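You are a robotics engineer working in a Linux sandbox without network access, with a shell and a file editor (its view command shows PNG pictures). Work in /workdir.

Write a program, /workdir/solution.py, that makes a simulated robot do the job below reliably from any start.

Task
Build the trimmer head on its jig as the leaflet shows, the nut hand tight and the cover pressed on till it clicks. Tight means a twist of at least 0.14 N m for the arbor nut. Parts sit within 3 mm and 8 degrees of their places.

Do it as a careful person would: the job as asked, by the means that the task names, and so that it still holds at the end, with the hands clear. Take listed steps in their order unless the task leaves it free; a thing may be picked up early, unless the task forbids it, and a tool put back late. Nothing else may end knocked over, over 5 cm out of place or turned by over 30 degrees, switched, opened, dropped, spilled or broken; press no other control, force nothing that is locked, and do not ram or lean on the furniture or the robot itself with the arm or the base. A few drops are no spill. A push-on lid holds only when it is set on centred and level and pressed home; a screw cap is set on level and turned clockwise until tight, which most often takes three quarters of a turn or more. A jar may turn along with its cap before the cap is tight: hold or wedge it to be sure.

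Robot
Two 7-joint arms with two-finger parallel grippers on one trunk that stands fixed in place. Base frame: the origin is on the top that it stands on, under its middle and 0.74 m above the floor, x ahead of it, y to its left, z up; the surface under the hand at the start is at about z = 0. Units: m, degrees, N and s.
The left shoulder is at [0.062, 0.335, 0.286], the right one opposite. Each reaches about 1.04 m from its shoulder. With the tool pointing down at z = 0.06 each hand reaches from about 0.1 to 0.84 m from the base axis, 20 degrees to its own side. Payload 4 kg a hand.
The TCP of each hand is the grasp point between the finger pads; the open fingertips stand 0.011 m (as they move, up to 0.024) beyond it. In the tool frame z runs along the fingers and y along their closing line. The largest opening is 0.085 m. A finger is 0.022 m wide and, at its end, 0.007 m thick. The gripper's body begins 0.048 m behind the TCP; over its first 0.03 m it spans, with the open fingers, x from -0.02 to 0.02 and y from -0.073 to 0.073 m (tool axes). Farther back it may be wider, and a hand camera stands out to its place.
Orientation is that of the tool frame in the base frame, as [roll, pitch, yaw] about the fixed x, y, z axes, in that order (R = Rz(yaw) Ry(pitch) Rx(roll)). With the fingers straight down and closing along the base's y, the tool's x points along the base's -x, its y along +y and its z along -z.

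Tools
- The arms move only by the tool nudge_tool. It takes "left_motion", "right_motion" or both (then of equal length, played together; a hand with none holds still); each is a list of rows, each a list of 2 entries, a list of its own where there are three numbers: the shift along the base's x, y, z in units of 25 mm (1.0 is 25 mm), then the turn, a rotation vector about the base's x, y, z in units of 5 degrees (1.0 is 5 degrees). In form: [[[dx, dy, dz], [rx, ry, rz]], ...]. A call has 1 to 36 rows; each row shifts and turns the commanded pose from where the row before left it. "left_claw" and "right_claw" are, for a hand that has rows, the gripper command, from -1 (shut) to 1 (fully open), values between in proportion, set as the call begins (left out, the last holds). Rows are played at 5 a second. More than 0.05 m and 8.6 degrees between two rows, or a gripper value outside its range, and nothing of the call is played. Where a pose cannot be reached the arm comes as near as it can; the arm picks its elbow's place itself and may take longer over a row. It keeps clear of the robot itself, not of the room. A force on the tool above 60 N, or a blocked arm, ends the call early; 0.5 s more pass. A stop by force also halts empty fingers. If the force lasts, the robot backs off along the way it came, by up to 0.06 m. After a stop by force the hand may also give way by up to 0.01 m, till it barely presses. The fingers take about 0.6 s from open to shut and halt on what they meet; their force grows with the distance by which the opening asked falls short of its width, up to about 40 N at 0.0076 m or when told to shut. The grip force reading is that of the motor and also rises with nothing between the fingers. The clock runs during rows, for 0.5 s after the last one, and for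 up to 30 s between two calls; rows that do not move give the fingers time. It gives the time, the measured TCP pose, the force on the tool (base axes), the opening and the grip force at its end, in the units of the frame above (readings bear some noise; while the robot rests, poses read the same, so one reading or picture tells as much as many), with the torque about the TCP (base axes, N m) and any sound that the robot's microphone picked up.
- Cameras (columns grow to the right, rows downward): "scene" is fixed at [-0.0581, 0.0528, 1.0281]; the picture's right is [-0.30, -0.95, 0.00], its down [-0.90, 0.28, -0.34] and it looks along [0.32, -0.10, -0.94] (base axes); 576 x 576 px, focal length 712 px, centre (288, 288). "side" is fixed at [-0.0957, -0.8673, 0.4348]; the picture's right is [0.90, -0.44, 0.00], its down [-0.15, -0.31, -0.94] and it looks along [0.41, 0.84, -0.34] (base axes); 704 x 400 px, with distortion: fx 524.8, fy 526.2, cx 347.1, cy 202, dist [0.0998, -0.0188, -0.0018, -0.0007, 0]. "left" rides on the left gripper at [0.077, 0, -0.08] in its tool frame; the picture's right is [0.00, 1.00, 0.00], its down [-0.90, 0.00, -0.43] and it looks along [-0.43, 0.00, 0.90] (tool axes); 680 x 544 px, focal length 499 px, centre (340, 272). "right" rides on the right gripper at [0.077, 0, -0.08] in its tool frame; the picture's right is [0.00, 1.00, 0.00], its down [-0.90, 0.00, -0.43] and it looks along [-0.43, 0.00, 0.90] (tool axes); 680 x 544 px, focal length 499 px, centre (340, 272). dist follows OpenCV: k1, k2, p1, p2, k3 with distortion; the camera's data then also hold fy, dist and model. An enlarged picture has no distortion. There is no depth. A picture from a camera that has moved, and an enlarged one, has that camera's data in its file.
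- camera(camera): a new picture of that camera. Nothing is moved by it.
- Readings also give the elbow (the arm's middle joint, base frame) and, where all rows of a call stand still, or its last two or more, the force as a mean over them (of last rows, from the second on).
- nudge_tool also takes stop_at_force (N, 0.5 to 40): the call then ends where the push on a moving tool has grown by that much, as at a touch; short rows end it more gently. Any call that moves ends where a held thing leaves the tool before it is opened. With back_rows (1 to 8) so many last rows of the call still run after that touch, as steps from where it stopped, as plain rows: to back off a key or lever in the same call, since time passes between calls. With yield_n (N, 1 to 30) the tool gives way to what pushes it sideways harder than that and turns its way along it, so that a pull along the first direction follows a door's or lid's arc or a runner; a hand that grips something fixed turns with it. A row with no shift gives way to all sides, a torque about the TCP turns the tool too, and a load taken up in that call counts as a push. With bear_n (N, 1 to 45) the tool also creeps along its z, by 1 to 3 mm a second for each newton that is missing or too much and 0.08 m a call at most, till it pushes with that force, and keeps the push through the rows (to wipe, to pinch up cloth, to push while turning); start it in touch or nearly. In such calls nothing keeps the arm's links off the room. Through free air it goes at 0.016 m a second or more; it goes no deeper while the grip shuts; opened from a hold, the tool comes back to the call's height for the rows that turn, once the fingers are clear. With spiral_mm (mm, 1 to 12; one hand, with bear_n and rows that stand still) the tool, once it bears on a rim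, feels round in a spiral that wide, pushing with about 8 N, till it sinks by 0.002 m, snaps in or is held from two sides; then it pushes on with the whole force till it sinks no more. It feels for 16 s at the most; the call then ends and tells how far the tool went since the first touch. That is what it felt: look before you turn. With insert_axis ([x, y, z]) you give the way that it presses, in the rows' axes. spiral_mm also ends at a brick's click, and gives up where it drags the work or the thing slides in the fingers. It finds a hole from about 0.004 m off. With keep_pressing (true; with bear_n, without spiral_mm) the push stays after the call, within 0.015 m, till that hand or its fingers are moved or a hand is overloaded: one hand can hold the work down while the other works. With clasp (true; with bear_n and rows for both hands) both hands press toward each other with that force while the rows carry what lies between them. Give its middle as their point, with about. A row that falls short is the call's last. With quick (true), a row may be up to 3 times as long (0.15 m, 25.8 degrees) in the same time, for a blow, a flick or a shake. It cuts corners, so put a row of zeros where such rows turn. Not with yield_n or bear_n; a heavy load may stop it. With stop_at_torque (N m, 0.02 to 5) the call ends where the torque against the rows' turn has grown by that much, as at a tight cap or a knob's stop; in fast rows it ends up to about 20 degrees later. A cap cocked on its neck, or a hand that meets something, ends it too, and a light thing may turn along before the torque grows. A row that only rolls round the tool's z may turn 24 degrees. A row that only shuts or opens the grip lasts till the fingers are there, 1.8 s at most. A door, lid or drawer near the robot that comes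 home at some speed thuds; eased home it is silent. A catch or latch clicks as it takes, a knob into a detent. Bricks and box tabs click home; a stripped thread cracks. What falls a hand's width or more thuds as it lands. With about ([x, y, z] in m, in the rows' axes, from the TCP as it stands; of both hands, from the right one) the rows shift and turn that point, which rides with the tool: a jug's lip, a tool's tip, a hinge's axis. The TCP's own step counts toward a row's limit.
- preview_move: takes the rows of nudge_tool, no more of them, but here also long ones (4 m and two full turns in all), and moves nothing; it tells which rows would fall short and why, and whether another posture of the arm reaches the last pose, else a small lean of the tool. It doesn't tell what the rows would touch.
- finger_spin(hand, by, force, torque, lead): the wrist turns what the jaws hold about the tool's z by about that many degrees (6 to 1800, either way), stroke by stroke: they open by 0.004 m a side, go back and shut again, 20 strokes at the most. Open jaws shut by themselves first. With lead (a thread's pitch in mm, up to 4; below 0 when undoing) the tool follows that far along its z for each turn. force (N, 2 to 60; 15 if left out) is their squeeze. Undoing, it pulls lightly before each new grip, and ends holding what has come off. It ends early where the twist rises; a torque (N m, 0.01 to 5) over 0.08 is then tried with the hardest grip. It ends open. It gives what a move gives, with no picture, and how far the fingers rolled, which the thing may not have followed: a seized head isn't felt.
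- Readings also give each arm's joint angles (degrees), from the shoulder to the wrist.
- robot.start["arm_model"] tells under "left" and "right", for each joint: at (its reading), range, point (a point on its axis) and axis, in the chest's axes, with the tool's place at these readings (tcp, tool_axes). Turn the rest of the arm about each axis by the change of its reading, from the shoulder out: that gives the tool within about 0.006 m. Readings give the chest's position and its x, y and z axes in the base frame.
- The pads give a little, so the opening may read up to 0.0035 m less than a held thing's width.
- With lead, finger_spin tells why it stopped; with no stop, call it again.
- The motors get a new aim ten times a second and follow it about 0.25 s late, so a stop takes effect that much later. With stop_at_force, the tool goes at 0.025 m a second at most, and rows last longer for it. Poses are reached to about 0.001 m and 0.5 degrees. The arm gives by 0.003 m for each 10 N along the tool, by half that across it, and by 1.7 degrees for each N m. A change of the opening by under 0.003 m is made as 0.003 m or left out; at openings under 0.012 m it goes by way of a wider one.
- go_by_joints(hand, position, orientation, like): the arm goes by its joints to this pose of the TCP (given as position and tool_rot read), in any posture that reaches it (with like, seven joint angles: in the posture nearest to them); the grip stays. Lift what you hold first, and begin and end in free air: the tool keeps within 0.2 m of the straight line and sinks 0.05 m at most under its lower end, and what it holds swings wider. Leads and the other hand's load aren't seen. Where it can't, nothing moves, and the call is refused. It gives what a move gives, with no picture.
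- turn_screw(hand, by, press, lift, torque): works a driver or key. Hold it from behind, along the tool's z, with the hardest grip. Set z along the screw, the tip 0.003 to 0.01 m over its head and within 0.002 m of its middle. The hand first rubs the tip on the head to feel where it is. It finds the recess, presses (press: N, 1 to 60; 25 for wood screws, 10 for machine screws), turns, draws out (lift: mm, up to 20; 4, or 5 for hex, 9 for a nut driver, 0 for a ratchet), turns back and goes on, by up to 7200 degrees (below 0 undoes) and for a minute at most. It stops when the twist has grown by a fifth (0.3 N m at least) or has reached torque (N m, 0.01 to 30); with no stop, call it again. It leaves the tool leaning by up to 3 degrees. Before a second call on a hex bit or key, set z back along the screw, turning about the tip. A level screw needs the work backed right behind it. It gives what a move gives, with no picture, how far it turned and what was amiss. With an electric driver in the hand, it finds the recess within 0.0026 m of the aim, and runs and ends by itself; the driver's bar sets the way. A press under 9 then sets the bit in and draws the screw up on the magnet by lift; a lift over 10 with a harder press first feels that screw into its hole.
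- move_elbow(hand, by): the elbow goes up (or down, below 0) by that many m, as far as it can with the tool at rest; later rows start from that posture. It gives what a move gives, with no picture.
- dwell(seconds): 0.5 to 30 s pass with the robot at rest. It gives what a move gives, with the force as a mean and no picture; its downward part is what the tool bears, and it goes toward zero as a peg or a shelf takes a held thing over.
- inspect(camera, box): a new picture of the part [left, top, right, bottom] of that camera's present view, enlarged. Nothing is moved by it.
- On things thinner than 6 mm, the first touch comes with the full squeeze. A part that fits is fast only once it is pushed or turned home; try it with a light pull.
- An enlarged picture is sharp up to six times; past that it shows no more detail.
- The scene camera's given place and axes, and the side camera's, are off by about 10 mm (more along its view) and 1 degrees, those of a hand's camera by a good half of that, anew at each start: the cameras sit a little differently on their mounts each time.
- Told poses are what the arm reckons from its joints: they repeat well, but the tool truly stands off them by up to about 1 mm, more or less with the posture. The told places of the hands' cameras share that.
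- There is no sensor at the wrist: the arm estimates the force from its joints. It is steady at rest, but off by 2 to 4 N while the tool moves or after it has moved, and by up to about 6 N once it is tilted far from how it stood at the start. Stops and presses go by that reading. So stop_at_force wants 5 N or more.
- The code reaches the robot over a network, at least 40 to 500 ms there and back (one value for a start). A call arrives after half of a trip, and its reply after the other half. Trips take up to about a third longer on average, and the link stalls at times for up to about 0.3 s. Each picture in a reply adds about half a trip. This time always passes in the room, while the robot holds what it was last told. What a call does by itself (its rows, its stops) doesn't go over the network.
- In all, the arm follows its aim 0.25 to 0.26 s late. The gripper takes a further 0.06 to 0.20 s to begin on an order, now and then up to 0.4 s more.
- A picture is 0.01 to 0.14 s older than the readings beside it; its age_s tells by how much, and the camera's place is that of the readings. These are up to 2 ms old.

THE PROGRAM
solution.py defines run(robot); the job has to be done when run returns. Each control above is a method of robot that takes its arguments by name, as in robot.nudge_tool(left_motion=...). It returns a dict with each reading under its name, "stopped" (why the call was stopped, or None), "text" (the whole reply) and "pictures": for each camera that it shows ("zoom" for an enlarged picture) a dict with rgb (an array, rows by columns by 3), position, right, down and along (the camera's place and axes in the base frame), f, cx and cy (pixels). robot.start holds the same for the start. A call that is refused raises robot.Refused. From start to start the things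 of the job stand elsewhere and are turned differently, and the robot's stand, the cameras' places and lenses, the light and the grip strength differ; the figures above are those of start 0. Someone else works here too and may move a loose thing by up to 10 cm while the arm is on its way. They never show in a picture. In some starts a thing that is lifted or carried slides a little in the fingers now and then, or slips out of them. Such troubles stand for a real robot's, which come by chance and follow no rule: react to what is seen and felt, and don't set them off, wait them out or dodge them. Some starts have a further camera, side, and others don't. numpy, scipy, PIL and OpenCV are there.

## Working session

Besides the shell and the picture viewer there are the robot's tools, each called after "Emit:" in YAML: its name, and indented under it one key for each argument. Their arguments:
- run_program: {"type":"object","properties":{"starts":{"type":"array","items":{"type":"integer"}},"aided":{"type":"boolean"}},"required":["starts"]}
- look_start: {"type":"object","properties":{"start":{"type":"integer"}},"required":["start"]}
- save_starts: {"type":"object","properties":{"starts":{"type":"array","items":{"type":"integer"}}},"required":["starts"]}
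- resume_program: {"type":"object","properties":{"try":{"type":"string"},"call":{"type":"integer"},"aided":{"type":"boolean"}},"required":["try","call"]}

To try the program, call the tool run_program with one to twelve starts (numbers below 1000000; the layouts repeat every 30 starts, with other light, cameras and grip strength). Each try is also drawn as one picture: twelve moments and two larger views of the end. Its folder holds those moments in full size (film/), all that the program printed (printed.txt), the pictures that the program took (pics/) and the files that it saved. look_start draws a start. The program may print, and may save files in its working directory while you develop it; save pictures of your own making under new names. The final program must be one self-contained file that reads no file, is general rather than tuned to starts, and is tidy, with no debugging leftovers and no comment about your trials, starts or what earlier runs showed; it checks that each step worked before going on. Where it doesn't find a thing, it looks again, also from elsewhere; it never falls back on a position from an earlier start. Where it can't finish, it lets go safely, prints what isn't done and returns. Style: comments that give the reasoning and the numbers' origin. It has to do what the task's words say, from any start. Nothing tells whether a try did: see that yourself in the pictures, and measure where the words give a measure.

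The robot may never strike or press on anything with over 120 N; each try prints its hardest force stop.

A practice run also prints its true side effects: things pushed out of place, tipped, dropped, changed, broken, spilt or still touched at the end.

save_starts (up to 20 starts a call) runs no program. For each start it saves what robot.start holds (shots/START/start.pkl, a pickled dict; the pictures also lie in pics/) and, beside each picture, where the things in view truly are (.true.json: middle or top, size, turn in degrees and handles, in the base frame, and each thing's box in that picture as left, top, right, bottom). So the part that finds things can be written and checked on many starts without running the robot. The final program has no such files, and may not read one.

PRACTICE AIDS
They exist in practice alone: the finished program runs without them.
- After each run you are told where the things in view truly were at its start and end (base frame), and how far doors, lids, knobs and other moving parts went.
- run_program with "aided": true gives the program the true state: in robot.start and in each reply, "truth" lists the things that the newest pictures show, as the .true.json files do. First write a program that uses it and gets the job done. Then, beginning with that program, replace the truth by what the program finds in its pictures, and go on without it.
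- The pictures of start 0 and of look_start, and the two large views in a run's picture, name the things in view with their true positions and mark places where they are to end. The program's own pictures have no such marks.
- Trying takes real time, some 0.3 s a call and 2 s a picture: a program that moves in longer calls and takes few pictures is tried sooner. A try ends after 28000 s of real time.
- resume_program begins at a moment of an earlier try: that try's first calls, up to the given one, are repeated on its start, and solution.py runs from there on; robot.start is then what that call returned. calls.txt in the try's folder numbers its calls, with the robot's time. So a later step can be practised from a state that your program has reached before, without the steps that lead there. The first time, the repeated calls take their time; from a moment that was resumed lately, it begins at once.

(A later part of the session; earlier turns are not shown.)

```bash
cd /workdir && cat src/50_arm.py src/60_plan.py
```

```text
# ---------------------------------------------------------------------------
# One arm with its gripper and camera.
# ---------------------------------------------------------------------------

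OPEN = 85.0
WRIST = 309.5                       # from the TCP back to the wrist joint (arm_model)
UPPER_ARM, FOREARM = 421.0, 314.0   # arm_model
ELBOW_OUT = 15.0                    # beyond the shoulder; its rim is then flush with the arm's foot
STRAIGHT = (0, 0, 0, 90, 0, 90, 0)  # the upper arm upright, the rolling joints at their middles
DOWN = np.diag([1.0, -1.0, -1.0])


class Setback(Exception):
    """A step didn't work; the text says what was seen or felt."""


def tool_pose(point, heading, lean=0.0):
    """Fingers down, the camera on the side of heading; lean tips the fingers toward it."""
    return frame(point, turn([0, 0, heading]) @ turn([0, -lean, 0]) @ DOWN)


def backed(pose, by):
    return shifted(pose, -by * pose[:3, 2])


def wrist_of(pose):
    return pose[:3, 3] - WRIST * pose[:3, 2]


def hand_shift(a, b):
    """How far the fingers or the wrist, whichever is more, are apart in two tool poses."""
    return max(norm((a - b)[:3, 3]), norm(wrist_of(a) - wrist_of(b)))


def swing_and_heading(pose):
    """A tool pose as a heading and then a swing (rotation vector) off the vertical."""
    swing = unit(np.cross([0, 0, -1.0], pose[:3, 2])) * (180 - tilt_of(pose))
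    return swing, bearing(turn(-swing) @ pose[:3, 0])


class Arm:
    def __init__(self, robot, name):
        self.robot, self.name = robot, name
        start = robot.start
        self.model = start["arm_model"][name]
        self.pivots = 1000 * np.add([*self.model["point"], self.model["tcp"]],
                                    start["chest position"])
        self.shoulder = self.pivots[1]
        self.side = np.sign(self.shoulder[1])
        self.trail = []                 # poses that it has travelled through
        self.barred = []                # poses that something has kept it from on such a way
        self.heard = ""                 # sounds since this was last emptied
        self.take(start)
        self.mount = inv(self.pose) @ View(start["pictures"][name]).told
        self.correction = np.eye(4)
        # For all that is known yet, a wall stands right beside it, unless the elbow is there.
        self.by_wall = self.linkage(self.joints)[0] < 3 * ELBOW_OUT

    def take(self, reply):
        def reading(key):
            return np.array(reply[f"{self.name}_{key}"], float)

        self.reply = reply
        self.pose = frame(1000 * reading("position"),
                          Rotation.from_euler("xyz", reading("tool_rot"), True).as_matrix())
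        self.opening = 1000 * reading("grip_width")
        self.force, self.joints = reading("contact_force"), reading("joint angles")
        self.heard += str(reply.get("heard") or "")

    def strain(self, pose):
        """How awkward a tool pose is: 0 if easy, 10 to 30 near a limit, inf if out of reach."""
        wrist = wrist_of(pose)
        span, twist = norm(wrist - self.shoulder), abs(self.twist(pose))
        if not 252 < span < 724 or twist > 160:     # the elbow bends by 2 to 145 degrees
            return np.inf
        along = (wrist - self.shoulder) / span
        foot = (span ** 2 + UPPER_ARM ** 2 - FOREARM ** 2) / (2 * span)
        elbow = (self.shoulder + foot * along
                 + np.sqrt(UPPER_ARM ** 2 - foot ** 2) * unit([0, 0, 1] - along[2] * along))
        if unit(wrist - elbow) @ pose[:3, 2] < np.cos(np.radians(112)):     # the wrist: by 117
            return np.inf
        from_other_arm = norm((wrist - self.shoulder * [1, -1, 1])[:2])
        return (beyond(span, 340, 670) / 4 + beyond(from_other_arm, 240, np.inf) / 4
                + beyond(twist, 0, 100) / 6 + twist / 100)

    def effort(self, pose):
        return self.strain(pose) + norm(turn_between(self.pose, pose)) / 20

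    def outward(self, pose):
        """The heading at which the last joint is near the middle of its range."""
        return bearing(wrist_of(pose) - self.shoulder)

    def twist(self, pose):
        return wrap(swing_and_heading(pose)[1] - self.outward(pose))

    def route(self, poses, step=45.0, angle=8.0):
        """The way from the tool through these poses, cut into rows. The hand turns the way
        round that keeps the last joint off its ends."""
        way = [self.pose]
        for goal in poses:
            start = way[-1]
            (swing0, heading0), (swing1, _) = swing_and_heading(start), swing_and_heading(goal)
            spin = (self.twist(goal) - self.twist(start)
                    + wrap(self.outward(goal) - self.outward(start)))
            shift = goal[:3, 3] - start[:3, 3]
            count = 1 + int(max(norm(shift) / step, (abs(spin) + norm(swing1 - swing0)) / angle))
            for share in np.arange(1, count + 1) / count:
                axes = (turn(swing0 + share * (swing1 - swing0))
                        @ turn([0, 0, heading0 + share * spin]) @ DOWN)
                way.append(frame(start[:3, 3] + share * shift, axes))
        return way

    def rows(self, way):
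        return {f"{self.name}_motion": [[((b[:3, 3] - a[:3, 3]) / 25).tolist(),
                                         (turn_between(a, b) / 5).tolist()]
                                        for a, b in zip(way, way[1:])]}

    def can_follow(self, poses):
        if any(hand_shift(pose, bar) < 15 for pose in self.route(poses, 15) for bar in self.barred):
            return False
        step = 60.0
        while len(way := self.route(poses, step, step / 3)) > 37:
            step *= 1.3
        try:
            return "fall short" not in self.robot.preview_move(**self.rows(way))["text"]
        except self.robot.Refused:
            return False

    def play(self, way, **options):
        """Play a way, 36 rows a call. True if it was neither stopped nor out of reach."""
        for first in range(0, len(way) - 1, 36):
            leg = way[first:first + 37]
            self.take(self.robot.nudge_tool(**self.rows(leg), **options))
            if "left the tool" in (self.reply["stopped"] or ""):
                raise Setback(f"the part has slipped from the {self.name} hand")
            if self.reply["stopped"] or "out of reach" in self.reply["text"]:
                return False
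        return True

    def halt(self):
        why = self.reply["stopped"] or "out of reach"
        return Setback(f"the {self.name} arm didn't get there: {why}")

    def move(self, *poses, step=45.0):
        if not self.play(self.route(poses, step)):
            raise self.halt()

    def settle(self, pose, within):
        """Aims are taken in whole millimetres, so go again where the first comes out badly."""
        for _ in range(3):
            if (np.abs(pose[:3, 3] - self.pose[:3, 3]).max() > within
                    or norm(turn_between(pose, self.pose)) > 0.7):
                self.move(pose, step=10)

    def feel(self, pose, force, step):
        """Go toward a pose in short rows; True if something stopped the tool on the way."""
        return not self.play(self.route([pose], step), stop_at_force=force)

    def stay(self, rows, **options):
        return self.play([self.pose] * (rows + 1), **options)

    def cruise(self, *poses, step=45.0, **options):
        """A long move through free air. Beside a wall it pauses before the elbow swings out."""
        way = self.route(poses, step)
        while count := len(way) - 1:
            if self.by_wall and self.rows_off_wall(way) < count:
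                self.tuck_elbow()
                count = max(self.rows_off_wall(way), 1)
            if not self.play(way[:count + 1], **options):
                ahead = way[np.argmin([hand_shift(pose, self.pose) for pose in way]):]
                if self.reply["stopped"]:
                    self.barred += [pose for pose in ahead if hand_shift(pose, self.pose) > 20][:1]
                raise self.halt()
            way = way[count:]

    def linkage(self, joints):
        """At these angles: how far the elbow stands out sideways, and how a degree of each joint
        shifts and turns the tool (6 x 7)."""
        link, points, axes = frame(), [], []
        for pivot, axis, angle in zip(self.pivots, self.model["axis"], joints - self.model["at"]):
            points.append(apply(link, pivot))
            axes.append(link[:3, :3] @ axis)
            link = varied(link, np.append([0, 0, 0], angle * axes[-1]), pivot)
        shifts = np.radians(np.cross(axes, apply(link, self.pivots[-1]) - points))
        return self.side * (points[3] - self.shoulder)[1], np.hstack([shifts, axes]).T

    def rows_off_wall(self, way):
        """For how many rows of a way the elbow keeps in. The arm follows with the least change of
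        its joints, which tells the elbow's place to about 5 mm."""
        joints = self.joints
        for count, (a, b) in enumerate(zip(way, way[1:])):
            quarter = np.append((b - a)[:3, 3], turn_between(a, b)) / 4
            for _ in range(4):
                joints = joints + np.linalg.pinv(self.linkage(joints)[1]) @ quarter
            if self.linkage(joints)[0] > ELBOW_OUT:
                return count
        return len(way) - 1

    def take_posture(self, joints, pose):
        with suppress(self.robot.Refused):
            self.take(self.robot.go_by_joints(
                hand=self.name, position=(pose[:3, 3] / 1000).tolist(),
                orientation=Rotation.from_matrix(pose[:3, :3]).as_euler("xyz", True).tolist(),
                like=list(map(float, joints))))

    def tuck_elbow(self):
        """Swing the elbow in by 20 degrees of joint travel, over which the tool barely strays."""
        joints = self.joints
        for _ in range(20):
            idle = np.linalg.svd(self.linkage(joints)[1])[2][-1]    # this leaves the tool at rest
            joints = min(joints + idle, joints - idle, key=lambda angles: self.linkage(angles)[0])
        self.take_posture(joints, self.pose)

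    def unwind(self):
        """Leave a posture with a rolling joint turned about, in which it soon meets its end.
        With the upper arm upright, that takes no sweep of the elbow or the hand."""
        if np.abs(self.joints[::2]).max() > 70:
            here = self.pose
            self.cruise(tool_pose(self.shoulder + [FOREARM, 0, UPPER_ARM - WRIST], 0))
            self.take_posture(STRAIGHT, self.pose)
            self.cruise(here)

    def claw(self, opening):
        return {f"{self.name}_claw": float(np.clip(2 * opening / OPEN - 1, -1, 1))}

    def set_jaws(self, opening):
        self.stay(4, **self.claw(opening))      # up to 0.6 s to begin and 0.6 s to travel

    def view_of(self, picture):
        view = View(picture, self.correction, partial(self.robot.inspect, camera=self.name))
        view.pose = self.pose @ self.mount @ self.correction
        view.screens = [(fingers_shape(self.opening), self.pose)]
        return view

    def look(self):
        return self.view_of(self.robot.camera(camera=self.name)["pictures"][self.name])

    def look_at(self, point, half):
        """An enlargement of +-half mm around a point. To aim it takes the lens's data only."""
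        return self.view_of(self.robot.start["pictures"][self.name]).closer(point, half)


# ---------------------------------------------------------------------------
# Planning grasps and ways.
# ---------------------------------------------------------------------------

STAND_OFF = 90.0    # from this far back along the fingers the camera sees a part's neighbours
MOST_LEAN = 64.0    # beyond this the palm comes near the table
LEAST_ROOM = 0.9    # for the fingers; the arm finds its aim to about that


@dataclass
class Grasp:
    cost: float
    arm: Arm
    part: Part
    grip: Grip
    opening: float
    hold: np.ndarray    # the part's pose in the tool's frame
    fits: bool          # it can be fitted as it is held

    def tool_for(self, pose):
        return pose @ inv(self.hold)

    @property
    def tool(self):
        return self.tool_for(self.part.pose)

    def is_like(self, tool):
        return norm((self.tool - tool)[:3, 3]) < 20 and norm(turn_between(self.tool, tool)) < 35


def turns_left(kind, axes, centres, radii):
    """For each rest of a kind, the turns still needed once it is set down so, with a fraction
    added for awkwardness; 9 if the hand (axes and balls in the part's frame) can't do that.
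    The fingers may meet the table first: a part stays as it is when let go 3 mm above it."""
    ups, turns = kind.rests[0][:, 2], kind.rests[1]
    fall = np.min(kind.shape.hull @ ups.T, 0) - np.min(centres @ ups.T - radii[:, None], axis=-2)
    steep = -ups @ axes[:, 2] > np.cos(np.radians(MOST_LEAN))
    return np.where(steep & (fall < 3), turns + abs(ups @ axes[:, 1]) / 5 + fall.clip(0) / 60, 9)


def from_below(hold):
    """The part's top points away from the hand, so that the other hand can take it over."""
    return hold[2, 2] > 0.6


def best_bite(part, grip, heading, lean, others):
    """How deep, how far off their middle and how wide open the pads best take a part from
    one direction: (cost, the tool's pose in the part's frame, opening, fits)."""
    axes, height = tool_pose((0, 0, 0), heading, lean)[:3, :3], grip.high - grip.low
    depth, shift = (a.ravel() for a in np.meshgrid(
        height / 2 - np.arange(min(height // 2 - 9, 0), height), np.arange(-12, 13, 3)))
    face = np.array([aside * toward(heading) + [0, 0, up]
                     for aside in np.linspace(-grip.breadth, grip.breadth, 5)
                     for up in np.linspace(-0.48 * height, 0.48 * height, 20)]) @ axes
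    # The outermost 2 mm of a pad count only in part, since the aim may be off by that.
    inside = np.minimum(11.5 - abs(face[:, 0] - shift[:, None]), depth[:, None] - face[:, 2])
    covered = height * np.clip(inside / 2, 0, 1).mean(1)
    depth, shift, covered = (a[covered >= grip.least] for a in (depth, shift, covered))
    origins = apply(grip.place, [0, 0, grip.low + height / 2] + grip.offset * axes[:, 1]
                    + np.outer(depth - finger_tip(grip.width), axes[:, 2])
                    + np.outer(shift, axes[:, 0]))
    axes = grip.place[:3, :3] @ axes
    x, y, z = np.moveaxis((part.kind.shape.hull - origins[:, None]) @ axes, -1, 0)
    in_line = (abs(x) < 12) & (z < finger_tip(grip.width) + 1)     # nothing there may be wider
    fits, bites = (grip.fits and lean == 0) & (shift == 0) & (depth <= height / 2), []
    for gap in (8, 4, 2) if len(origins) else ():
        opening = min(grip.width + 2 * gap, OPEN)
        centres, radii = hand_balls(opening, grip.width)
        local = origins[:, None] + centres @ axes.T
        world = apply(part.pose, local)
        free = clearance([TABLE, (part.kind.bulk, part.pose), *others], world, radii) > LEAST_ROOM
        for narrower in np.arange(grip.width, opening, 6):      # nothing else comes between
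            shut, _ = hand_balls(narrower, grip.width)
            free &= clearance(others, apply(part.pose, origins[:, None] + shut @ axes.T), radii) > 0
        free &= ~np.any(in_line & between(abs(y), grip.width / 2 + 1.5, opening / 2 + 9), axis=1)
        room = clearance(others, world + [0, 0, 5], radii)      # beside the fingers, not below
        turns = turns_left(part.kind, axes, local, 1.3 * radii).min(1)      # with room to spare
        if from_below(axes):
            turns = 1.5 - axes[2, 2]
        cost = (2 * beyond(covered, min(height, 12), 99) + beyond(depth, 8, 99) / 2 + abs(shift) / 2
                + 32 / gap + 4 * beyond(room, 7, np.inf) + np.where(fits, 0, 100 + 100 * turns))
        if free.any():
            i = np.where(free, cost, np.inf).argmin()
            bites.append((cost[i], frame(origins[i], axes), opening, fits[i]))
    return min(bites, key=lambda bite: bite[0], default=None)


def grasps(bench, arms, part, grips, to_fit):
    """The ways to take a part that are in reach and touch nothing else: either those in which
    it can be fitted, or the others."""
    others, found = bench.obstacles(but=part), []
    for grip, lean in itertools.product(grips, [0] if to_fit else [*ALL_ROUND, 7, -7]):
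        for heading in grip.headings:
            direction = part.pose @ grip.place @ tool_pose((0, 0, 0), heading, lean)
            tilt, slope = 180 - tilt_of(direction), abs(direction[2, 1])
            if tilt >= MOST_LEAN or slope >= 0.75:
                continue
            bite = best_bite(part, grip, heading, lean, others)
            if not bite or bite[3] != to_fit:
                continue
            cost, tool, opening, _ = bite
            if room_to_take(bench.obstacles(), part.pose @ tool, opening, grip.width) < LEAST_ROOM:
                continue
            eye = (part.pose @ tool @ arms[0].mount)[:3, 3]
            cost += tilt / 3 + 40 * slope + 15 * (not bench.unhidden(eye, middle_of(part)[None]))
            for arm in arms:
                strain = max(arm.strain(backed(part.pose @ tool, by)) for by in (0, STAND_OFF))
                if np.isfinite(strain):
                    found.append(Grasp(cost + strain, arm, part, grip, opening, inv(tool), to_fit))
    return found


def grasps_by_rank(bench, arms, parts):
    """First the grasps to fit one of the parts, then those to move it, then mere pinches."""
    for pinch, to_fit in ((False, True), (False, False), (True, False)):
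        yield [grasp for part in parts for grasp
               in grasps(bench, arms, part, pinches(part) if pinch else part.kind.grips, to_fit)]


def takeovers(arm, part, held):
    """The grasps to fit a part that the other hand holds out, the best first. That hand needs
    room to let go."""
    grip, found = part.kind.grips[0], []
    other, other_radii = hand_balls(held.grip.width + 10, held.grip.width)
    for heading in grip.headings:
        cost, tool, opening, fits = best_bite(part, grip, heading, 0, [TABLE])
        own, radii = hand_balls(opening, grip.width)
        room = np.min(cdist(apply(held.hold @ tool, own), other) - radii[:, None] - other_radii)
        cost += arm.effort(part.pose @ tool) + beyond(room, 15, np.inf)
        found.append(Grasp(cost, arm, part, grip, opening, inv(tool), fits))
    return sorted(found, key=lambda grasp: grasp.cost)


def room_to_take(others, tool, opening, width):
    """The least room that the open hand has on its way in."""
    way_in = [backed(tool, by) for by in np.arange(0, STAND_OFF + 1, 5)]
    return room_along(others, way_in, hand_balls(opening, width)).min()


def carried_over(bench, grasp, seen):
    """The same grasp for a new sighting of its part, if that has hardly moved."""
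    old = grasp.part
    pose = turned_like(seen.kind, seen.pose, old.pose)
    shift, spin = middle_of(seen) - middle_of(old), turn_between(old.pose, pose)
    before, now = (room_to_take(bench.obstacles(but=seen), grasp.tool_for(place), grasp.opening,
                                grasp.grip.width) for place in (old.pose, pose))
    if norm(shift) > 12 or norm(spin) > 12 or now < min(5, before - 1.5) or before == 0:
        return None
    return replace(grasp, part=seen, hold=grasp.hold @ inv(pose) @ seen.pose)


def load_balls(grasp):
    """The hand's balls together with the outline of the part that it holds."""
    centres, radii = hand_balls(grasp.grip.width, grasp.grip.width)
    hull = apply(grasp.hold, grasp.part.kind.shape.hull)
    return np.vstack([centres, hull]), np.append(radii, np.zeros(len(hull)))


def room_along(things, poses, balls):
    return clearance(things, np.array([apply(pose, balls[0]) for pose in poses]), balls[1])


def at_height(pose, z):
    return raised(pose, max(0.0, z - pose[2, 3]))


def clear_ways(bench, arm, goal, balls, low_first=False):
    """Ways to a pose on which the balls pass everything by 12 mm, the lowest first: the less
    a part is lifted, the less harm is done if it slips."""
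    things, start = bench.obstacles() + [TABLE], arm.pose
    rooms, ways = room_along(things, [start, goal], balls), []
    if rooms[1] < 3:
        return
    if low_first:
        back = unit((start[:3, 3] - goal[:3, 3]) * [1, 1, 0])
        for short in range(50, int(min(apart(start, goal), 220)), 25):
            beside = shifted(goal, short * back)
            ways.append([raised(beside, start[2, 3] - goal[2, 3]), beside, goal])
    else:
        ways.append([goal])
    top = max(start[2, 3], goal[2, 3])
    for z in sorted([top, top + 40, 220, 330]):     # over the trunk, over the leaflet
        if min(start[2, 3], goal[2, 3]) <= z <= max(top, 330):
            ways.append([at_height(start, z), at_height(goal, z), goal])
    ways.append([backed(start, 70), backed(goal, 30), goal])
    for z in (160, 330):    # by way of the open room before the trunk
        via = tool_pose((380, 0, z), arm.outward(upright(380, 0)))
        ways.append([at_height(start, z), via, at_height(goal, z), goal])
        ways.append([via, goal])
    for way in ways:
        poses = arm.route(way, step=15)
        # Near and above the ends there is only as much room as the ends have.
        margins = [min(12, *(room - 1 + apart(pose, end) / 10
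                             for room, end in zip(rooms, (start, goal)))) for pose in poses]
        if np.all(room_along(things, poses, balls) >= margins):
            yield way


def parking_spots(bench, grasp):
    """Poses on open table in which the held part can be set down, as near to upright as the
    grasp allows, and is easy to take again; the best first."""
    kind, arm, tool = grasp.part.kind, grasp.arm, inv(grasp.hold)
    centres, radii = balls = hand_balls(grasp.grip.width + 10, grasp.grip.width)
    turns = turns_left(kind, tool[:3, :3], apply(tool, centres), radii - 2)     # the arm gives
    axes = kind.rests[0][turns.argmin()]
    (x0, y0, _), (x1, y1, _) = np.min(bench.table, 0), np.max(bench.table, 0)
    things, spots = bench.obstacles(), []
    for x, y in itertools.product(np.arange(x0, x1, 30.0), np.arange(y0, y1, 30.0)):
        room = clearance(things, np.array([[x, y, 10], [x, y, 60]]), kind.shape.radius)
        strain = arm.strain(tool_pose((x, y, 40), arm.outward(upright(x, y))))
        if (room < 15 or strain > 15 or bench.off_table((x, y)) > 0
                or apart(upright(x, y), grasp.part.pose) < 50):
            continue
        for yaw in range(0, 360, 30):
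            pose = resting(kind.shape, turn([0, 0, yaw]) @ axes, (x, y))
            tool = grasp.tool_for(pose)
            cost = (2 * strain + beyond(room, 60, np.inf) + apart(tool, arm.pose) / 20
                    + max(arm.strain(tool), arm.strain(backed(tool, STAND_OFF)))
                    + norm(turn_between(arm.pose, tool)) / 15)
            if np.isfinite(cost):
                spots.append((cost, pose))
    # The next grasp has to be an easy one that leaves a turn less to do, at 100 for each.
    left = round(turns.min())
    for _, pose in sorted(spots, key=lambda spot: spot[0])[:200]:
        way_out = [backed(grasp.tool_for(pose), by) for by in (0, 30, 60)]
        if room_along(things, way_out, balls).min() > 12 and any(
                again.cost < (100 * left + 75 if left else 30)
                for again in grasps(bench, [arm], placed(kind, pose), kind.grips, not left)):
            yield pose
```

```bash
cd /workdir && cat dev/debug.py | head -150; cat sm.sh; ls runs | tail -30; grep -n -i "line_up\|lower\|eyelet" runs/050_start154/log.txt | head -60
```

```text
# ---- development only ----
import time as _time, traceback as _tb
np.set_printoptions(precision=1, suppress=True, linewidth=200)
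_N = [0]; _JOB = [None]
def _log(*a):
    with open('log.txt', 'a') as f: print(' '.join(' '.join(str(x) for x in a).split()), file=f)
def _P6(p): return np.r_[p[:3, 3], Rotation.from_matrix(p[:3, :3]).as_euler('ZYX', True)[::-1]] if tilt_of(p) < 80 or tilt_of(p) > 100 else np.r_[p[:3,3], p[:3,2], p[2,:2]]
def _name(sh): return next((k.name for k in STEPS if k.shape is sh), 'jig')
def _draw(v, items, name):
    im = (255 * (v.rgb[:, :, ::-1] / 255.) ** .7).astype(np.uint8).copy()
    for sh, pose in items:
        P, _, Q, d = v.match(sh, pose, 3); px = v.project(apply(pose, P))
        for p, dd in zip(px, d): cv2.circle(im, tuple(int(round(a * 16)) for a in p), 18, (0, 255, 0) if dd < 2 else (0, 0, 255), -1, cv2.LINE_AA, 4)
    _N[0] += 1; cv2.imwrite(f'd{_N[0]:03d}_{name}.jpg', im); return f'#{_N[0]}'
def _caller(n=3): return _tb.extract_stack()[-n].name
_best_fit = best_fit
def best_fit(view, shape, poses, *a, **k):
    p, s = _best_fit(view, shape, poses, *a, **k); c = _caller()
    if c not in ('identify', 'find_jig', 'calibrate'): _log('  fit', c, _name(shape), _P6(p), f'{s:.2f}', _draw(view, [(shape, p)], c + '_' + _name(shape)))
    elif c == 'calibrate' and s < .65: _log('  fit', c, f'{s:.2f}', _draw(view, [(shape, p)], c))
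    return p, s
_identify = identify; _ID = []
def identify(view, kind, guess):
    p, s = _identify(view, kind, guess); _ID.append(f'{kind.name[:3]}{"F" * bool(tilt_of(p) > 40)}({p[0,3]:.0f},{p[1,3]:.0f}){s:.2f}') if s > .4 else 0; return p, s
_scan = Bench.scan
def scan(self, view, *a, **k):
    _ID.clear(); t = _time.process_time(); f = _scan(self, view, *a, **k)
    _log('  scan', *_ID, '->', [p.kind.name[:3] for p in f], f'{_time.process_time() - t:.1f}s', _draw(view, [(p.kind.shape, p.pose) for p in f], 'scan')); return f
Bench.scan = scan
_take = Arm.take
def take(self, reply):
    _take(self, reply)
    st = [f.name for f in _tb.extract_stack() if f.name not in ('take', 'play', 'wrapped', 'follow')][-2:]
    extra = {k[:22]: str(v)[:150] for k, v in reply.items() if not k.startswith(('left', 'right', 'chest', 'stopped in', 'arm_model')) and k not in ('text', 'pictures', 'truth', 'time_s') and v}
    if 'changed by as much' in extra.get('stopped', ''): extra['stopped'] = 'touch'
    if 'out of reach' in reply['text']: extra['reach'] = [l[:200] for l in reply['text'].split('\n') if 'out of reach' in l]
    _log('.', self.name[0], reply['time_s'], '/'.join(st), self.pose[:3, 3], 'h%.0f t%.0f' % (swing_and_heading(self.pose)[1], 180 - tilt_of(self.pose)), 'F', self.force.round(), f'w{self.opening:.1f}', extra or '', ('J' + str(np.round(reply[self.name + '_joint angles']).astype(int)) + ' E%.0f' % (self.side * (1000 * reply[self.name + '_elbow'][1] - self.shoulder[1]))) * ('cruise' in st or 'take_posture' in st))
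Arm.take = take
_cf = Arm.can_follow
def can_follow(self, poses):
    pm = self.robot.preview_move; out = []
    class R:
        Refused = self.robot.Refused
        def preview_move(s, **k): r = pm(**k); out.append(r['text']); return r
    rb, self.robot = self.robot, R()
    try: ok = _cf(self, poses)
    finally: self.robot = rb
    if not ok: _log('  no way', self.name[0], len(poses), poses[-1][:3, 3].round(), 'h%.0f t%.0f' % (swing_and_heading(poses[-1])[1], 180 - tilt_of(poses[-1])), (out or ['refused'])[0][:230])
    return ok
Arm.can_follow = can_follow
def _after(name, f):
    g = getattr(Job, name)
    def wrapped(self, *a, **k):
        try: r = g(self, *a, **k)
        except Setback as e: _log('SETBACK', name, e); raise
        f(self, r, *a); return r
    setattr(Job, name, wrapped)
_after('calibrate', lambda j, r, arm: _log('cal', arm.name, _P6(arm.correction), _P6(j.bench.jig)))
_after('stand_off', lambda j, r, parts: _log('grasp', r.part.kind.name, r.arm.name, f'cost {r.cost:.0f} open {r.opening:.0f} width {r.grip.width}', 'fits' * bool(r.fits), r.hold[:3, 3]))
_find_hold = find_hold
def find_hold(view, kind, hold):
    h, s = _find_hold(view, kind, hold); _log('  load', _P6(frame(axes=DOWN) @ h), f'{s:.2f}', _draw(view, [(kind.shape, h)], 'load')); return h, s
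_find_tumbled = find_tumbled
def find_tumbled(views, kind, point):
    import pickle
    t = _time.process_time(); f = _find_tumbled(views, kind, point); t = _time.process_time() - t
    if f:
        ids = [_draw(v, [(kind.shape, f[0][0])], 'examine_' + kind.name) for v in views]
        _log('  examine', kind.name, point, '->', apply(f[0][0], kind.shape.middle), 'tilt %.0f' % tilt_of(f[0][0]), f'{t:.0f}s', f'{f[0][1]:.2f}', *ids)
        b = _JOB[0].bench
        pickle.dump(dict(kind=kind.name, point=point, jig=b.jig, fitted=[(p.kind.name, p.pose) for p in b.fitted], views=[(v.rgb, v.f, v.centre, v.pose, v.screens[0][1]) for v in views]), open(f'ex{_N[0]:03d}.pkl', 'wb'))
    return f
_init = Job.__init__
def init(self, robot): _init(self, robot); _JOB[0] = self
Job.__init__ = init
_so = Job.stand_off
def stand_off(self, parts):
    import pickle; b = self.bench
    pickle.dump(dict(jig=b.jig, leaflet=b.leaflet, table=b.table, fitted=[(p.kind.name, p.pose) for p in b.fitted], loose=[(p.kind.name, p.pose) for p in b.loose], parts=[b.loose.index(p) for p in parts], shoulders=[a.shoulder for a in self.arms], poses=[a.pose for a in self.arms]), open(f'so{_N[0]:03d}.pkl', 'wb'))
    return _so(self, parts)
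Job.stand_off = stand_off
_after('line_up', lambda j, r, seat: _log('  seat', _P6(inv(seat) @ r)))
_after('lower', lambda j, r, seat, f: _log('  lowered', r, f'gap {j.gap_to(seat):.1f}', (j.arm.pose @ j.held.hold)[:2, 3] - seat[:2, 3]))
_after('add', lambda j, r, kind: _log('FITTED', kind.name))
_changes = changes
def changes(before, view, level):
    m = _changes(before, view, level); _N[0] += 1
    cv2.imwrite(f'd{_N[0]:03d}_diff.jpg', np.hstack([(255 * (view.rgb[:, :, ::-1] / 255.) ** .7).astype(np.uint8), cv2.cvtColor((255 * m).astype(np.uint8), cv2.COLOR_GRAY2BGR)])); return m
_refine = refine
def refine(views, shape, pose, spread, reach):
    p, s = _refine(views, shape, pose, spread, reach)
    if len(views) == 1 and _caller() == 'examine': _log('  verify', f'{s:.2f}', _draw(views[0], [(shape, p)], 'verify'))
    return p, s
_after('get_bearings', lambda j, r: _log('NOTE leaflet', apply(j.bench.leaflet, (96, 0, 0))[:2].round(), round(yaw_of(j.bench.leaflet)), 'loose', len(j.bench.loose)))
#!/bin/sh
cd /workdir; python3 dev/sm.py $* | sed 's/<[0-9]*:leaflet/</; s/the part has slipped from the [a-z]* hand/slip/g; s/is no longer under the hand/moved/g' | cut -c1-700
049_start151
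050_start152
050_start153
050_start154
050_start155
050_start156
050_start157
050_start158
050_start159
050_start160
050_start161
050_start162
050_start163
051_start142
051_start152
051_start155
051_start159
051_start160
052_start155
052_start164
052_start165
052_start166
052_start167
052_start168
052_start169
052_start170
052_start171
052_start173
052_start174
052_start179
46:. r 103.1 lower/feel [339.5 -15.9 86. ] h135 t1 F [-0. -1. 1.] w5.3
47:lowered True gap -0.5 [ 0.3 -0.2]
73:. l 144.2 lower/feel [305.6 -50.3 88.4] h-60 t0 F [4. 2. 1.] w18.7 {'stopped': 'touch'}
74:lowered True gap 7.4 [1.4 1.3]
86:grasp eyelet left cost 17 open 15 width 7.1 fits [-0. 0. 29.3]
89:fit take eyelet [402.1 13.5 0.8 0. 0. -44.2] 0.86 #14
101:. l 346.8 lower/feel [305.9 -1.8 94.9] h0 t1 F [ 4. -0. 3.] w7.3
102:lowered True gap 0.4 [ 0.5 -0.2]
106:fit check_seated eyelet [305.5 -1.5 65.4 -0.2 0.1 0.2] 0.96 #17
107:FITTED eyelet
112:grasp eyelet left cost 120 open 15 width 7.1 [ 4.7 0. 28.2]
115:grasp eyelet left cost 128 open 23 width 7.1 [ 0.3 -0. 34. ]
118:fit take eyelet [222.2 -82.6 0.4 0. 0. -30.4] 0.93 #20
130:grasp eyelet left cost 8 open 23 width 7.1 fits [ 0. -0. 29.3]
133:fit take eyelet [350.2 105.3 0.4 0. 0. 30.2] 0.96 #24
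143:. l 405.8 lower/feel [304.2 -99.6 111. ] h0 t0 F [-0. -0. 0.] w7.3 {'stopped': 'touch'}
144:. l 411.0 lower/stay [ 299.9 -102.6 104.8] h0 t1 F [ 1. -1. 1.] w7.3 {'stopped': 'stopped in row 3 (left hand): it sank and bears again, or is held from two sides; the commanded pose is now the measured one', 'the left tool went sin': '[-0.0044, -0.0029, -0.006]'}
145:lowered False gap 10.2 [-5. -3.3]
151:. l 415.9 lower/feel [ 304.7 -100. 110.8] h0 t1 F [ 0. -3. -0.] w7.3 {'stopped': 'touch'}
152:. l 421.1 lower/stay [ 300.6 -102.7 105. ] h0 t1 F [ 0. -3. 1.] w7.3 {'stopped': 'stopped in row 3 (left hand): it sank and bears again, or is held from two sides; the commanded pose is now the measured one', 'the left tool went sin': '[-0.0042, -0.0026, -0.006]'}
153:lowered False gap 10.4 [-4.3 -3.4]
159:. l 427.1 lower/feel [306.1 -97.9 97.4] h1 t1 F [ 1. -0. -1.] w7.3 {'stopped': 'touch'}
160:. l 436.8 lower/stay [305.8 -97.1 94.7] h0 t0 F [-0. 1. 1.] w7.3 {'stopped': 'stopped in row 3 (left hand): it sank and bears again, or is held from two sides; the commanded pose is now the measured one', 'the left tool went sin': '[-0.0005, 0.0007, 0.0]'}
161:lowered True gap 0.1 [0.5 0.1]
165:fit check_seated eyelet [306. -97.5 65.3 0. 0.4 0.7] 0.85 #29
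166:FITTED eyelet
199:. l 507.8 lower/feel [306.1 -49.9 79.1] h45 t0 F [1. 0. 3.] w34.3
200:lowered True gap 0.5 [ 0.3 -0.3]
223:. l 542.0 lower/feel [305.2 -50.3 106.2] h-60 t1 F [ 0. -1. -2.] w23.5 {'stopped': 'touch'}
224:. l 559.4 lower/stay [303.9 -50.1 101.7] h-60 t1 F [ 8. -1. 4.] w23.5 {'the left tool went sin': '[-0.0012, -0.001, -0.0002]'}
225:lowered True gap -0.2 [-0.7 -1.3]
250:. l 591.6 lower/feel [303.8 -49.4 109. ] h-75 t1 F [ 1. -1. 0.] w43.6 {'stopped': 'touch'}
251:lowered True gap 6.6 [-0.4 -0.2]
309:. r 707.0 lower/feel [304. -50.8 106.5] h-15 t0 F [-1. -1. 2.] w51.9 {'stopped': 'touch'}
310:lowered True gap 0.7 [-0. -0.1]
```

```bash
cd /workdir && sed -n 40,52p runs/050_start154/log.txt | cut -c1-220; echo ...; sed -n 94,107p runs/050_start154/log.txt | cut -c1-220; echo ...; sed -n 136,166p runs/050_start154/log.txt | cut -c1-220; ls runs/050_start154/pics | wc -l; grep -n "" runs/050_start154/calls.txt | sed -n 1,5p; grep -c "lowered False" runs/04[7]*/log.txt runs/05[02]*/log.txt | grep -v ":0"; cat dev/lib.py | head -60
```

```text
. r 93.4 add/move [217.5 83.4 86.7] h61 t0 F [-1. 0. 0.] w5.3
load [ -0.6 49.6 -42. 0.2 0.3 45.3] 0.81 #5
. r 97.9 travel/cruise [338.7 -15.9 122.3] h135 t0 F [-1. 0. -0.] w5.3 J[ 9 47 -65 106 49 62 42] E-40
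load [ -0.7 49.5 -42. 0.1 0.4 45.4] 0.77 #6
seat [ 0.2 0.1 -0. 0. 0. 0. ]
. r 99.7 settle/move [339.2 -16. 112.3] h135 t1 F [-1. -1. -1.] w5.3
. r 103.1 lower/feel [339.5 -15.9 86. ] h135 t1 F [-0. -1. 1.] w5.3
lowered True gap -0.5 [ 0.3 -0.2]
. r 105.1 push_home/stay [340.2 -15.1 84.9] h135 t1 F [-0. -1. 11.] w5.3
. r 107.9 set_jaws/stay [340.1 -15.3 85.3] h135 t1 F [-1. 0. 2.] w16.1
. r 108.8 fit/let_go [340.2 -15.9 125.2] h135 t0 F [-0. -0. 0.] w16.1
fit check_seated housing [ 304.6 -51. 44.4 -0.1 0.1 -179.7] 0.82 #7
FITTED housing
...
. l 337.8 add/move [402.2 12.3 75.5] h-44 t0 F [-1. -1. -1.] w7.3
load [ 0.2 0.4 -29.5 0.3 -0.2 0.1] 0.83 #15
. l 341.4 travel/cruise [303.2 -2.9 124.2] h0 t1 F [ 1. -1. 1.] w7.3 J[ 54 27 1 109 -1 44 -53] E-157
load [ 0.2 0.4 -29.5 0.4 -0. 0.1] 0.73 #16
seat [ 1.4 1.9 -0. 0. 0. -0.4]
. l 343.1 settle/move [305.9 -1.7 113.2] h-0 t0 F [ 0. -2. -0.] w7.3
. l 343.9 settle/move [305.2 -1.9 113.6] h-0 t1 F [ 2. -2. 1.] w7.3
. l 346.8 lower/feel [305.9 -1.8 94.9] h0 t1 F [ 4. -0. 3.] w7.3
lowered True gap 0.4 [ 0.5 -0.2]
. l 348.8 push_home/stay [305.9 -1.8 94.9] h0 t1 F [ 3. 2. 12.] w7.3
. l 350.8 set_jaws/stay [305.8 -1.8 94.8] h0 t1 F [ 2. -1. -0.] w17.2
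. l 351.6 fit/let_go [305.6 -1.7 133.7] h0 t1 F [-0. -0. -1.] w17.2
fit check_seated eyelet [305.5 -1.5 65.4 -0.2 0.1 0.2] 0.96 #17
FITTED eyelet
...
. l 397.2 set_jaws/stay [350. 105.3 30.1] h30 t0 F [ 0. -1. 0.] w7.3
. l 398.8 add/move [349.7 106.1 75.3] h30 t0 F [ 0. -1. -2.] w7.3
load [ 0.4 0.2 -29.7 -0.1 -0.4 0.1] 0.78 #25
. l 402.6 travel/cruise [305.3 -99.1 124.1] h0 t1 F [ 1. -1. -2.] w7.3 J[ 58 36 -2 92 1 53 -61] E-213
load [ 0.4 0.3 -29.6 -0.4 -0.3 -0.1] 0.82 #26
seat [ 0.2 0.1 -0. 0. 0. -0. ]
. l 404.4 settle/move [304.2 -99.7 113.9] h0 t1 F [ 1. -1. -0.] w7.3
. l 405.8 lower/feel [304.2 -99.6 111. ] h0 t0 F [-0. -0. 0.] w7.3 {'stopped': 'touch'}
. l 411.0 lower/stay [ 299.9 -102.6 104.8] h0 t1 F [ 1. -1. 1.] w7.3 {'stopped': 'stopped in row 3 (left hand): it sank and bears again, or is held from two sides; the commanded pose is now the measured one', 'the left t
lowered False gap 10.2 [-5. -3.3]
. l 411.8 fit/move [ 299.9 -102.1 134.9] h0 t1 F [ 1. -2. -3.] w7.3
. l 412.6 fit/move [304.3 -99.3 124.6] h0 t1 F [ 2. -2. 0.] w7.3
load [ 0.4 0.2 -29.6 -0.7 -0.3 -0.1] 0.76 #27
seat [ 0.2 0.1 -0. 0. 0. -0. ]
. l 414.3 settle/move [304.9 -99.9 113.7] h0 t1 F [-1. -1. -1.] w7.3
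. l 415.9 lower/feel [ 304.7 -100. 110.8] h0 t1 F [ 0. -3. -0.] w7.3 {'stopped': 'touch'}
. l 421.1 lower/stay [ 300.6 -102.7 105. ] h0 t1 F [ 0. -3. 1.] w7.3 {'stopped': 'stopped in row 3 (left hand): it sank and bears again, or is held from two sides; the commanded pose is now the measured one', 'the left t
lowered False gap 10.4 [-4.3 -3.4]
. l 421.9 fit/move [ 300.6 -101.8 135.2] h0 t1 F [ 1. -1. -2.] w7.3
. l 422.7 fit/move [ 304.5 -100.2 124.5] h0 t1 F [ 0. -2. -1.] w7.3
load [ 0.4 0.2 -29.6 -0.9 -0.3 -0.1] 0.77 #28
seat [ 1.3 1.9 -0. 0. 0. -0.1]
. l 424.5 settle/move [306. -97.2 113.1] h0 t1 F [ 1. -3. -0.] w7.3
. l 427.1 lower/feel [306.1 -97.9 97.4] h1 t1 F [ 1. -0. -1.] w7.3 {'stopped': 'touch'}
. l 436.8 lower/stay [305.8 -97.1 94.7] h0 t0 F [-0. 1. 1.] w7.3 {'stopped': 'stopped in row 3 (left hand): it sank and bears again, or is held from two sides; the commanded pose is now the measured one', 'the left tool 
lowered True gap 0.1 [0.5 0.1]
. l 439.0 push_home/stay [306. -97.4 94.7] h0 t0 F [-2. 3. 11.] w7.3
. l 441.0 set_jaws/stay [305.9 -97.4 94.7] h0 t0 F [ 0. 0. -0.] w17.2
. l 441.8 fit/let_go [305.8 -96.6 132.8] h0 t0 F [ 2. -2. -2.] w17.2
fit check_seated eyelet [306. -97.5 65.3 0. 0.4 0.7] 0.85 #29
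FITTED eyelet
230
1:1 0.8 s nudge_tool
2:2 9.1 s go_by_joints
3:3 10.1 s nudge_tool
4:4 10.9 s nudge_tool
5:5 18.7 s go_by_joints
runs/050_start154/log.txt:2
import pickle,glob,sys,json,time,os
for f in sorted(glob.glob('/workdir/src/*.py')): exec(compile(open(f).read(),f,'exec'))
np.set_printoptions(precision=2,suppress=True,linewidth=200)
TRUTH={int(k):v for k,v in json.load(open('/workdir/truth30.json')).items()}
def bright(v): return (255*(v.rgb[:,:,::-1]/255.)**.65).astype(np.uint8).copy()
def draw(v,items,name=None):
    im=bright(v)
    for sh,pose in items:
        P,N,Q,d=v.match(sh,pose,3); px=v.project(apply(pose,P))
        for p,dd in zip(px,d): cv2.circle(im,tuple(int(round(a*16)) for a in p),18,(0,255,0) if dd<1.5 else (0,0,255),-1,cv2.LINE_AA,4)
    if name: cv2.imwrite(f'/workdir/pics/{name}.png',im)
    return im
def load_view(path, corr=None):
    j=json.load(open(path.replace('.png','.json'))); j['rgb']=cv2.imread(path)[:,:,::-1].copy()
    return View(j) if corr is None else View(j, frame(corr[:3], Rotation.from_euler('xyz',corr[3:],True).as_matrix()))
MOUNT=frame((77,0,-80),Rotation.from_matrix(np.column_stack([[0,1,0],[-.9035,0,-.4286],[-.4286,0,.9035]])).as_matrix())
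import re
_TH={}
def raw_for(d,n):
    f=glob.glob(f'{d}/d{n:03d}_*')[0]; a=cv2.resize(cv2.imread(f),(64,64),interpolation=cv2.INTER_AREA).astype(float)
    if d not in _TH: _TH[d]={g:cv2.resize(255*(cv2.imread(g,cv2.IMREAD_REDUCED_COLOR_4)/255.)**.7,(64,64),interpolation=cv2.INTER_AREA) for g in glob.glob(d+'/pics/*.png')}
    return min((np.abs(a-b).mean(),g) for g,b in _TH[d].items())[1]
def cals(d): return {l.split()[1][0]:np.array(re.sub(r'[\[\]]',' ',l).split()[2:],float) for l in open(d+'/log.txt') if l.startswith('cal')}
def P6(p): return np.r_[p[:3, 3], Rotation.from_matrix(p[:3, :3]).as_euler('xyz', True)]
def fromP6(c): return frame(c[:3], Rotation.from_euler('xyz',c[3:],True).as_matrix())
KIND={k.name:k for k in STEPS}
def fake_arm(name,shoulder,pose):
    a=Arm.__new__(Arm); a.name,a.shoulder,a.pose,a.mount=name,shoulder,pose,MOUNT; a.side=np.sign(shoulder[1]); a.by_wall=False; return a
def load_so(path):
    d=pickle.load(open(path,'rb')); b=Bench(d['shoulders']); b.jig,b.leaflet,b.table=d['jig'],d['leaflet'],d['table']
    b.fitted=[Part(KIND[k],p) for k,p in d['fitted']]; b.loose=[Part(KIND[k],p) for k,p in d['loose']]
    return b,[fake_arm(*a) for a in zip(('left','right'),d['shoulders'],d['poses'])],[b.loose[i] for i in d['parts']]
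def load_ex(path):
    d=pickle.load(open(path,'rb')); vs=[]
    for rgb,f,c,pose,tool in d['views']:
        v=View(dict(rgb=rgb,f=f,cx=c[0]+.5,cy=c[1]+.5,position=pose[:3,3]/1000,right=pose[:3,0],down=pose[:3,1],along=pose[:3,2]))
        v.screens=[(fingers_shape(85),tool)]+[(KIND[k].shape,p) for k,p in d['fitted']]+[(JIG,d['jig'])]; vs.append(v)
    return vs,KIND[d['kind']],d['point'],d
def set_view(e):
    v=load_view('/workdir/'+e['f'],e['cal']); tool=v.told@inv(mount_of(e)); jig=fromP6(e['jig']); k=KIND[e['kind']]
    v.screens=[(fingers_shape(e['w']),tool),(JIG,jig)]+[(q.shape,jig@upright(0,*q.seats[0])) for q in STEPS[:e['nf']] if q is not EYELET]
    pose=fromP6(e['p'])
    if e['what']=='load': pose=tool@frame(axes=DOWN)@pose
    return v,k,pose,tool
MOUNT=pickle.load(open('/workdir/dev/mount.pkl','rb'))
_MT={}
def mount_of(e):
    s=int(e['d'].split('start')[1]); side='left' if np.allclose(cals('/workdir/'+e['d'])['l'][:6],e['cal']) else 'right'
    if s>29: return MOUNT
    if (s,side) not in _MT:
        class R: start=pickle.load(open(f'/workdir/shots/{s}/start.pkl','rb'))
        _MT[s,side]=Arm(R,side).mount
    return _MT[s,side]
```

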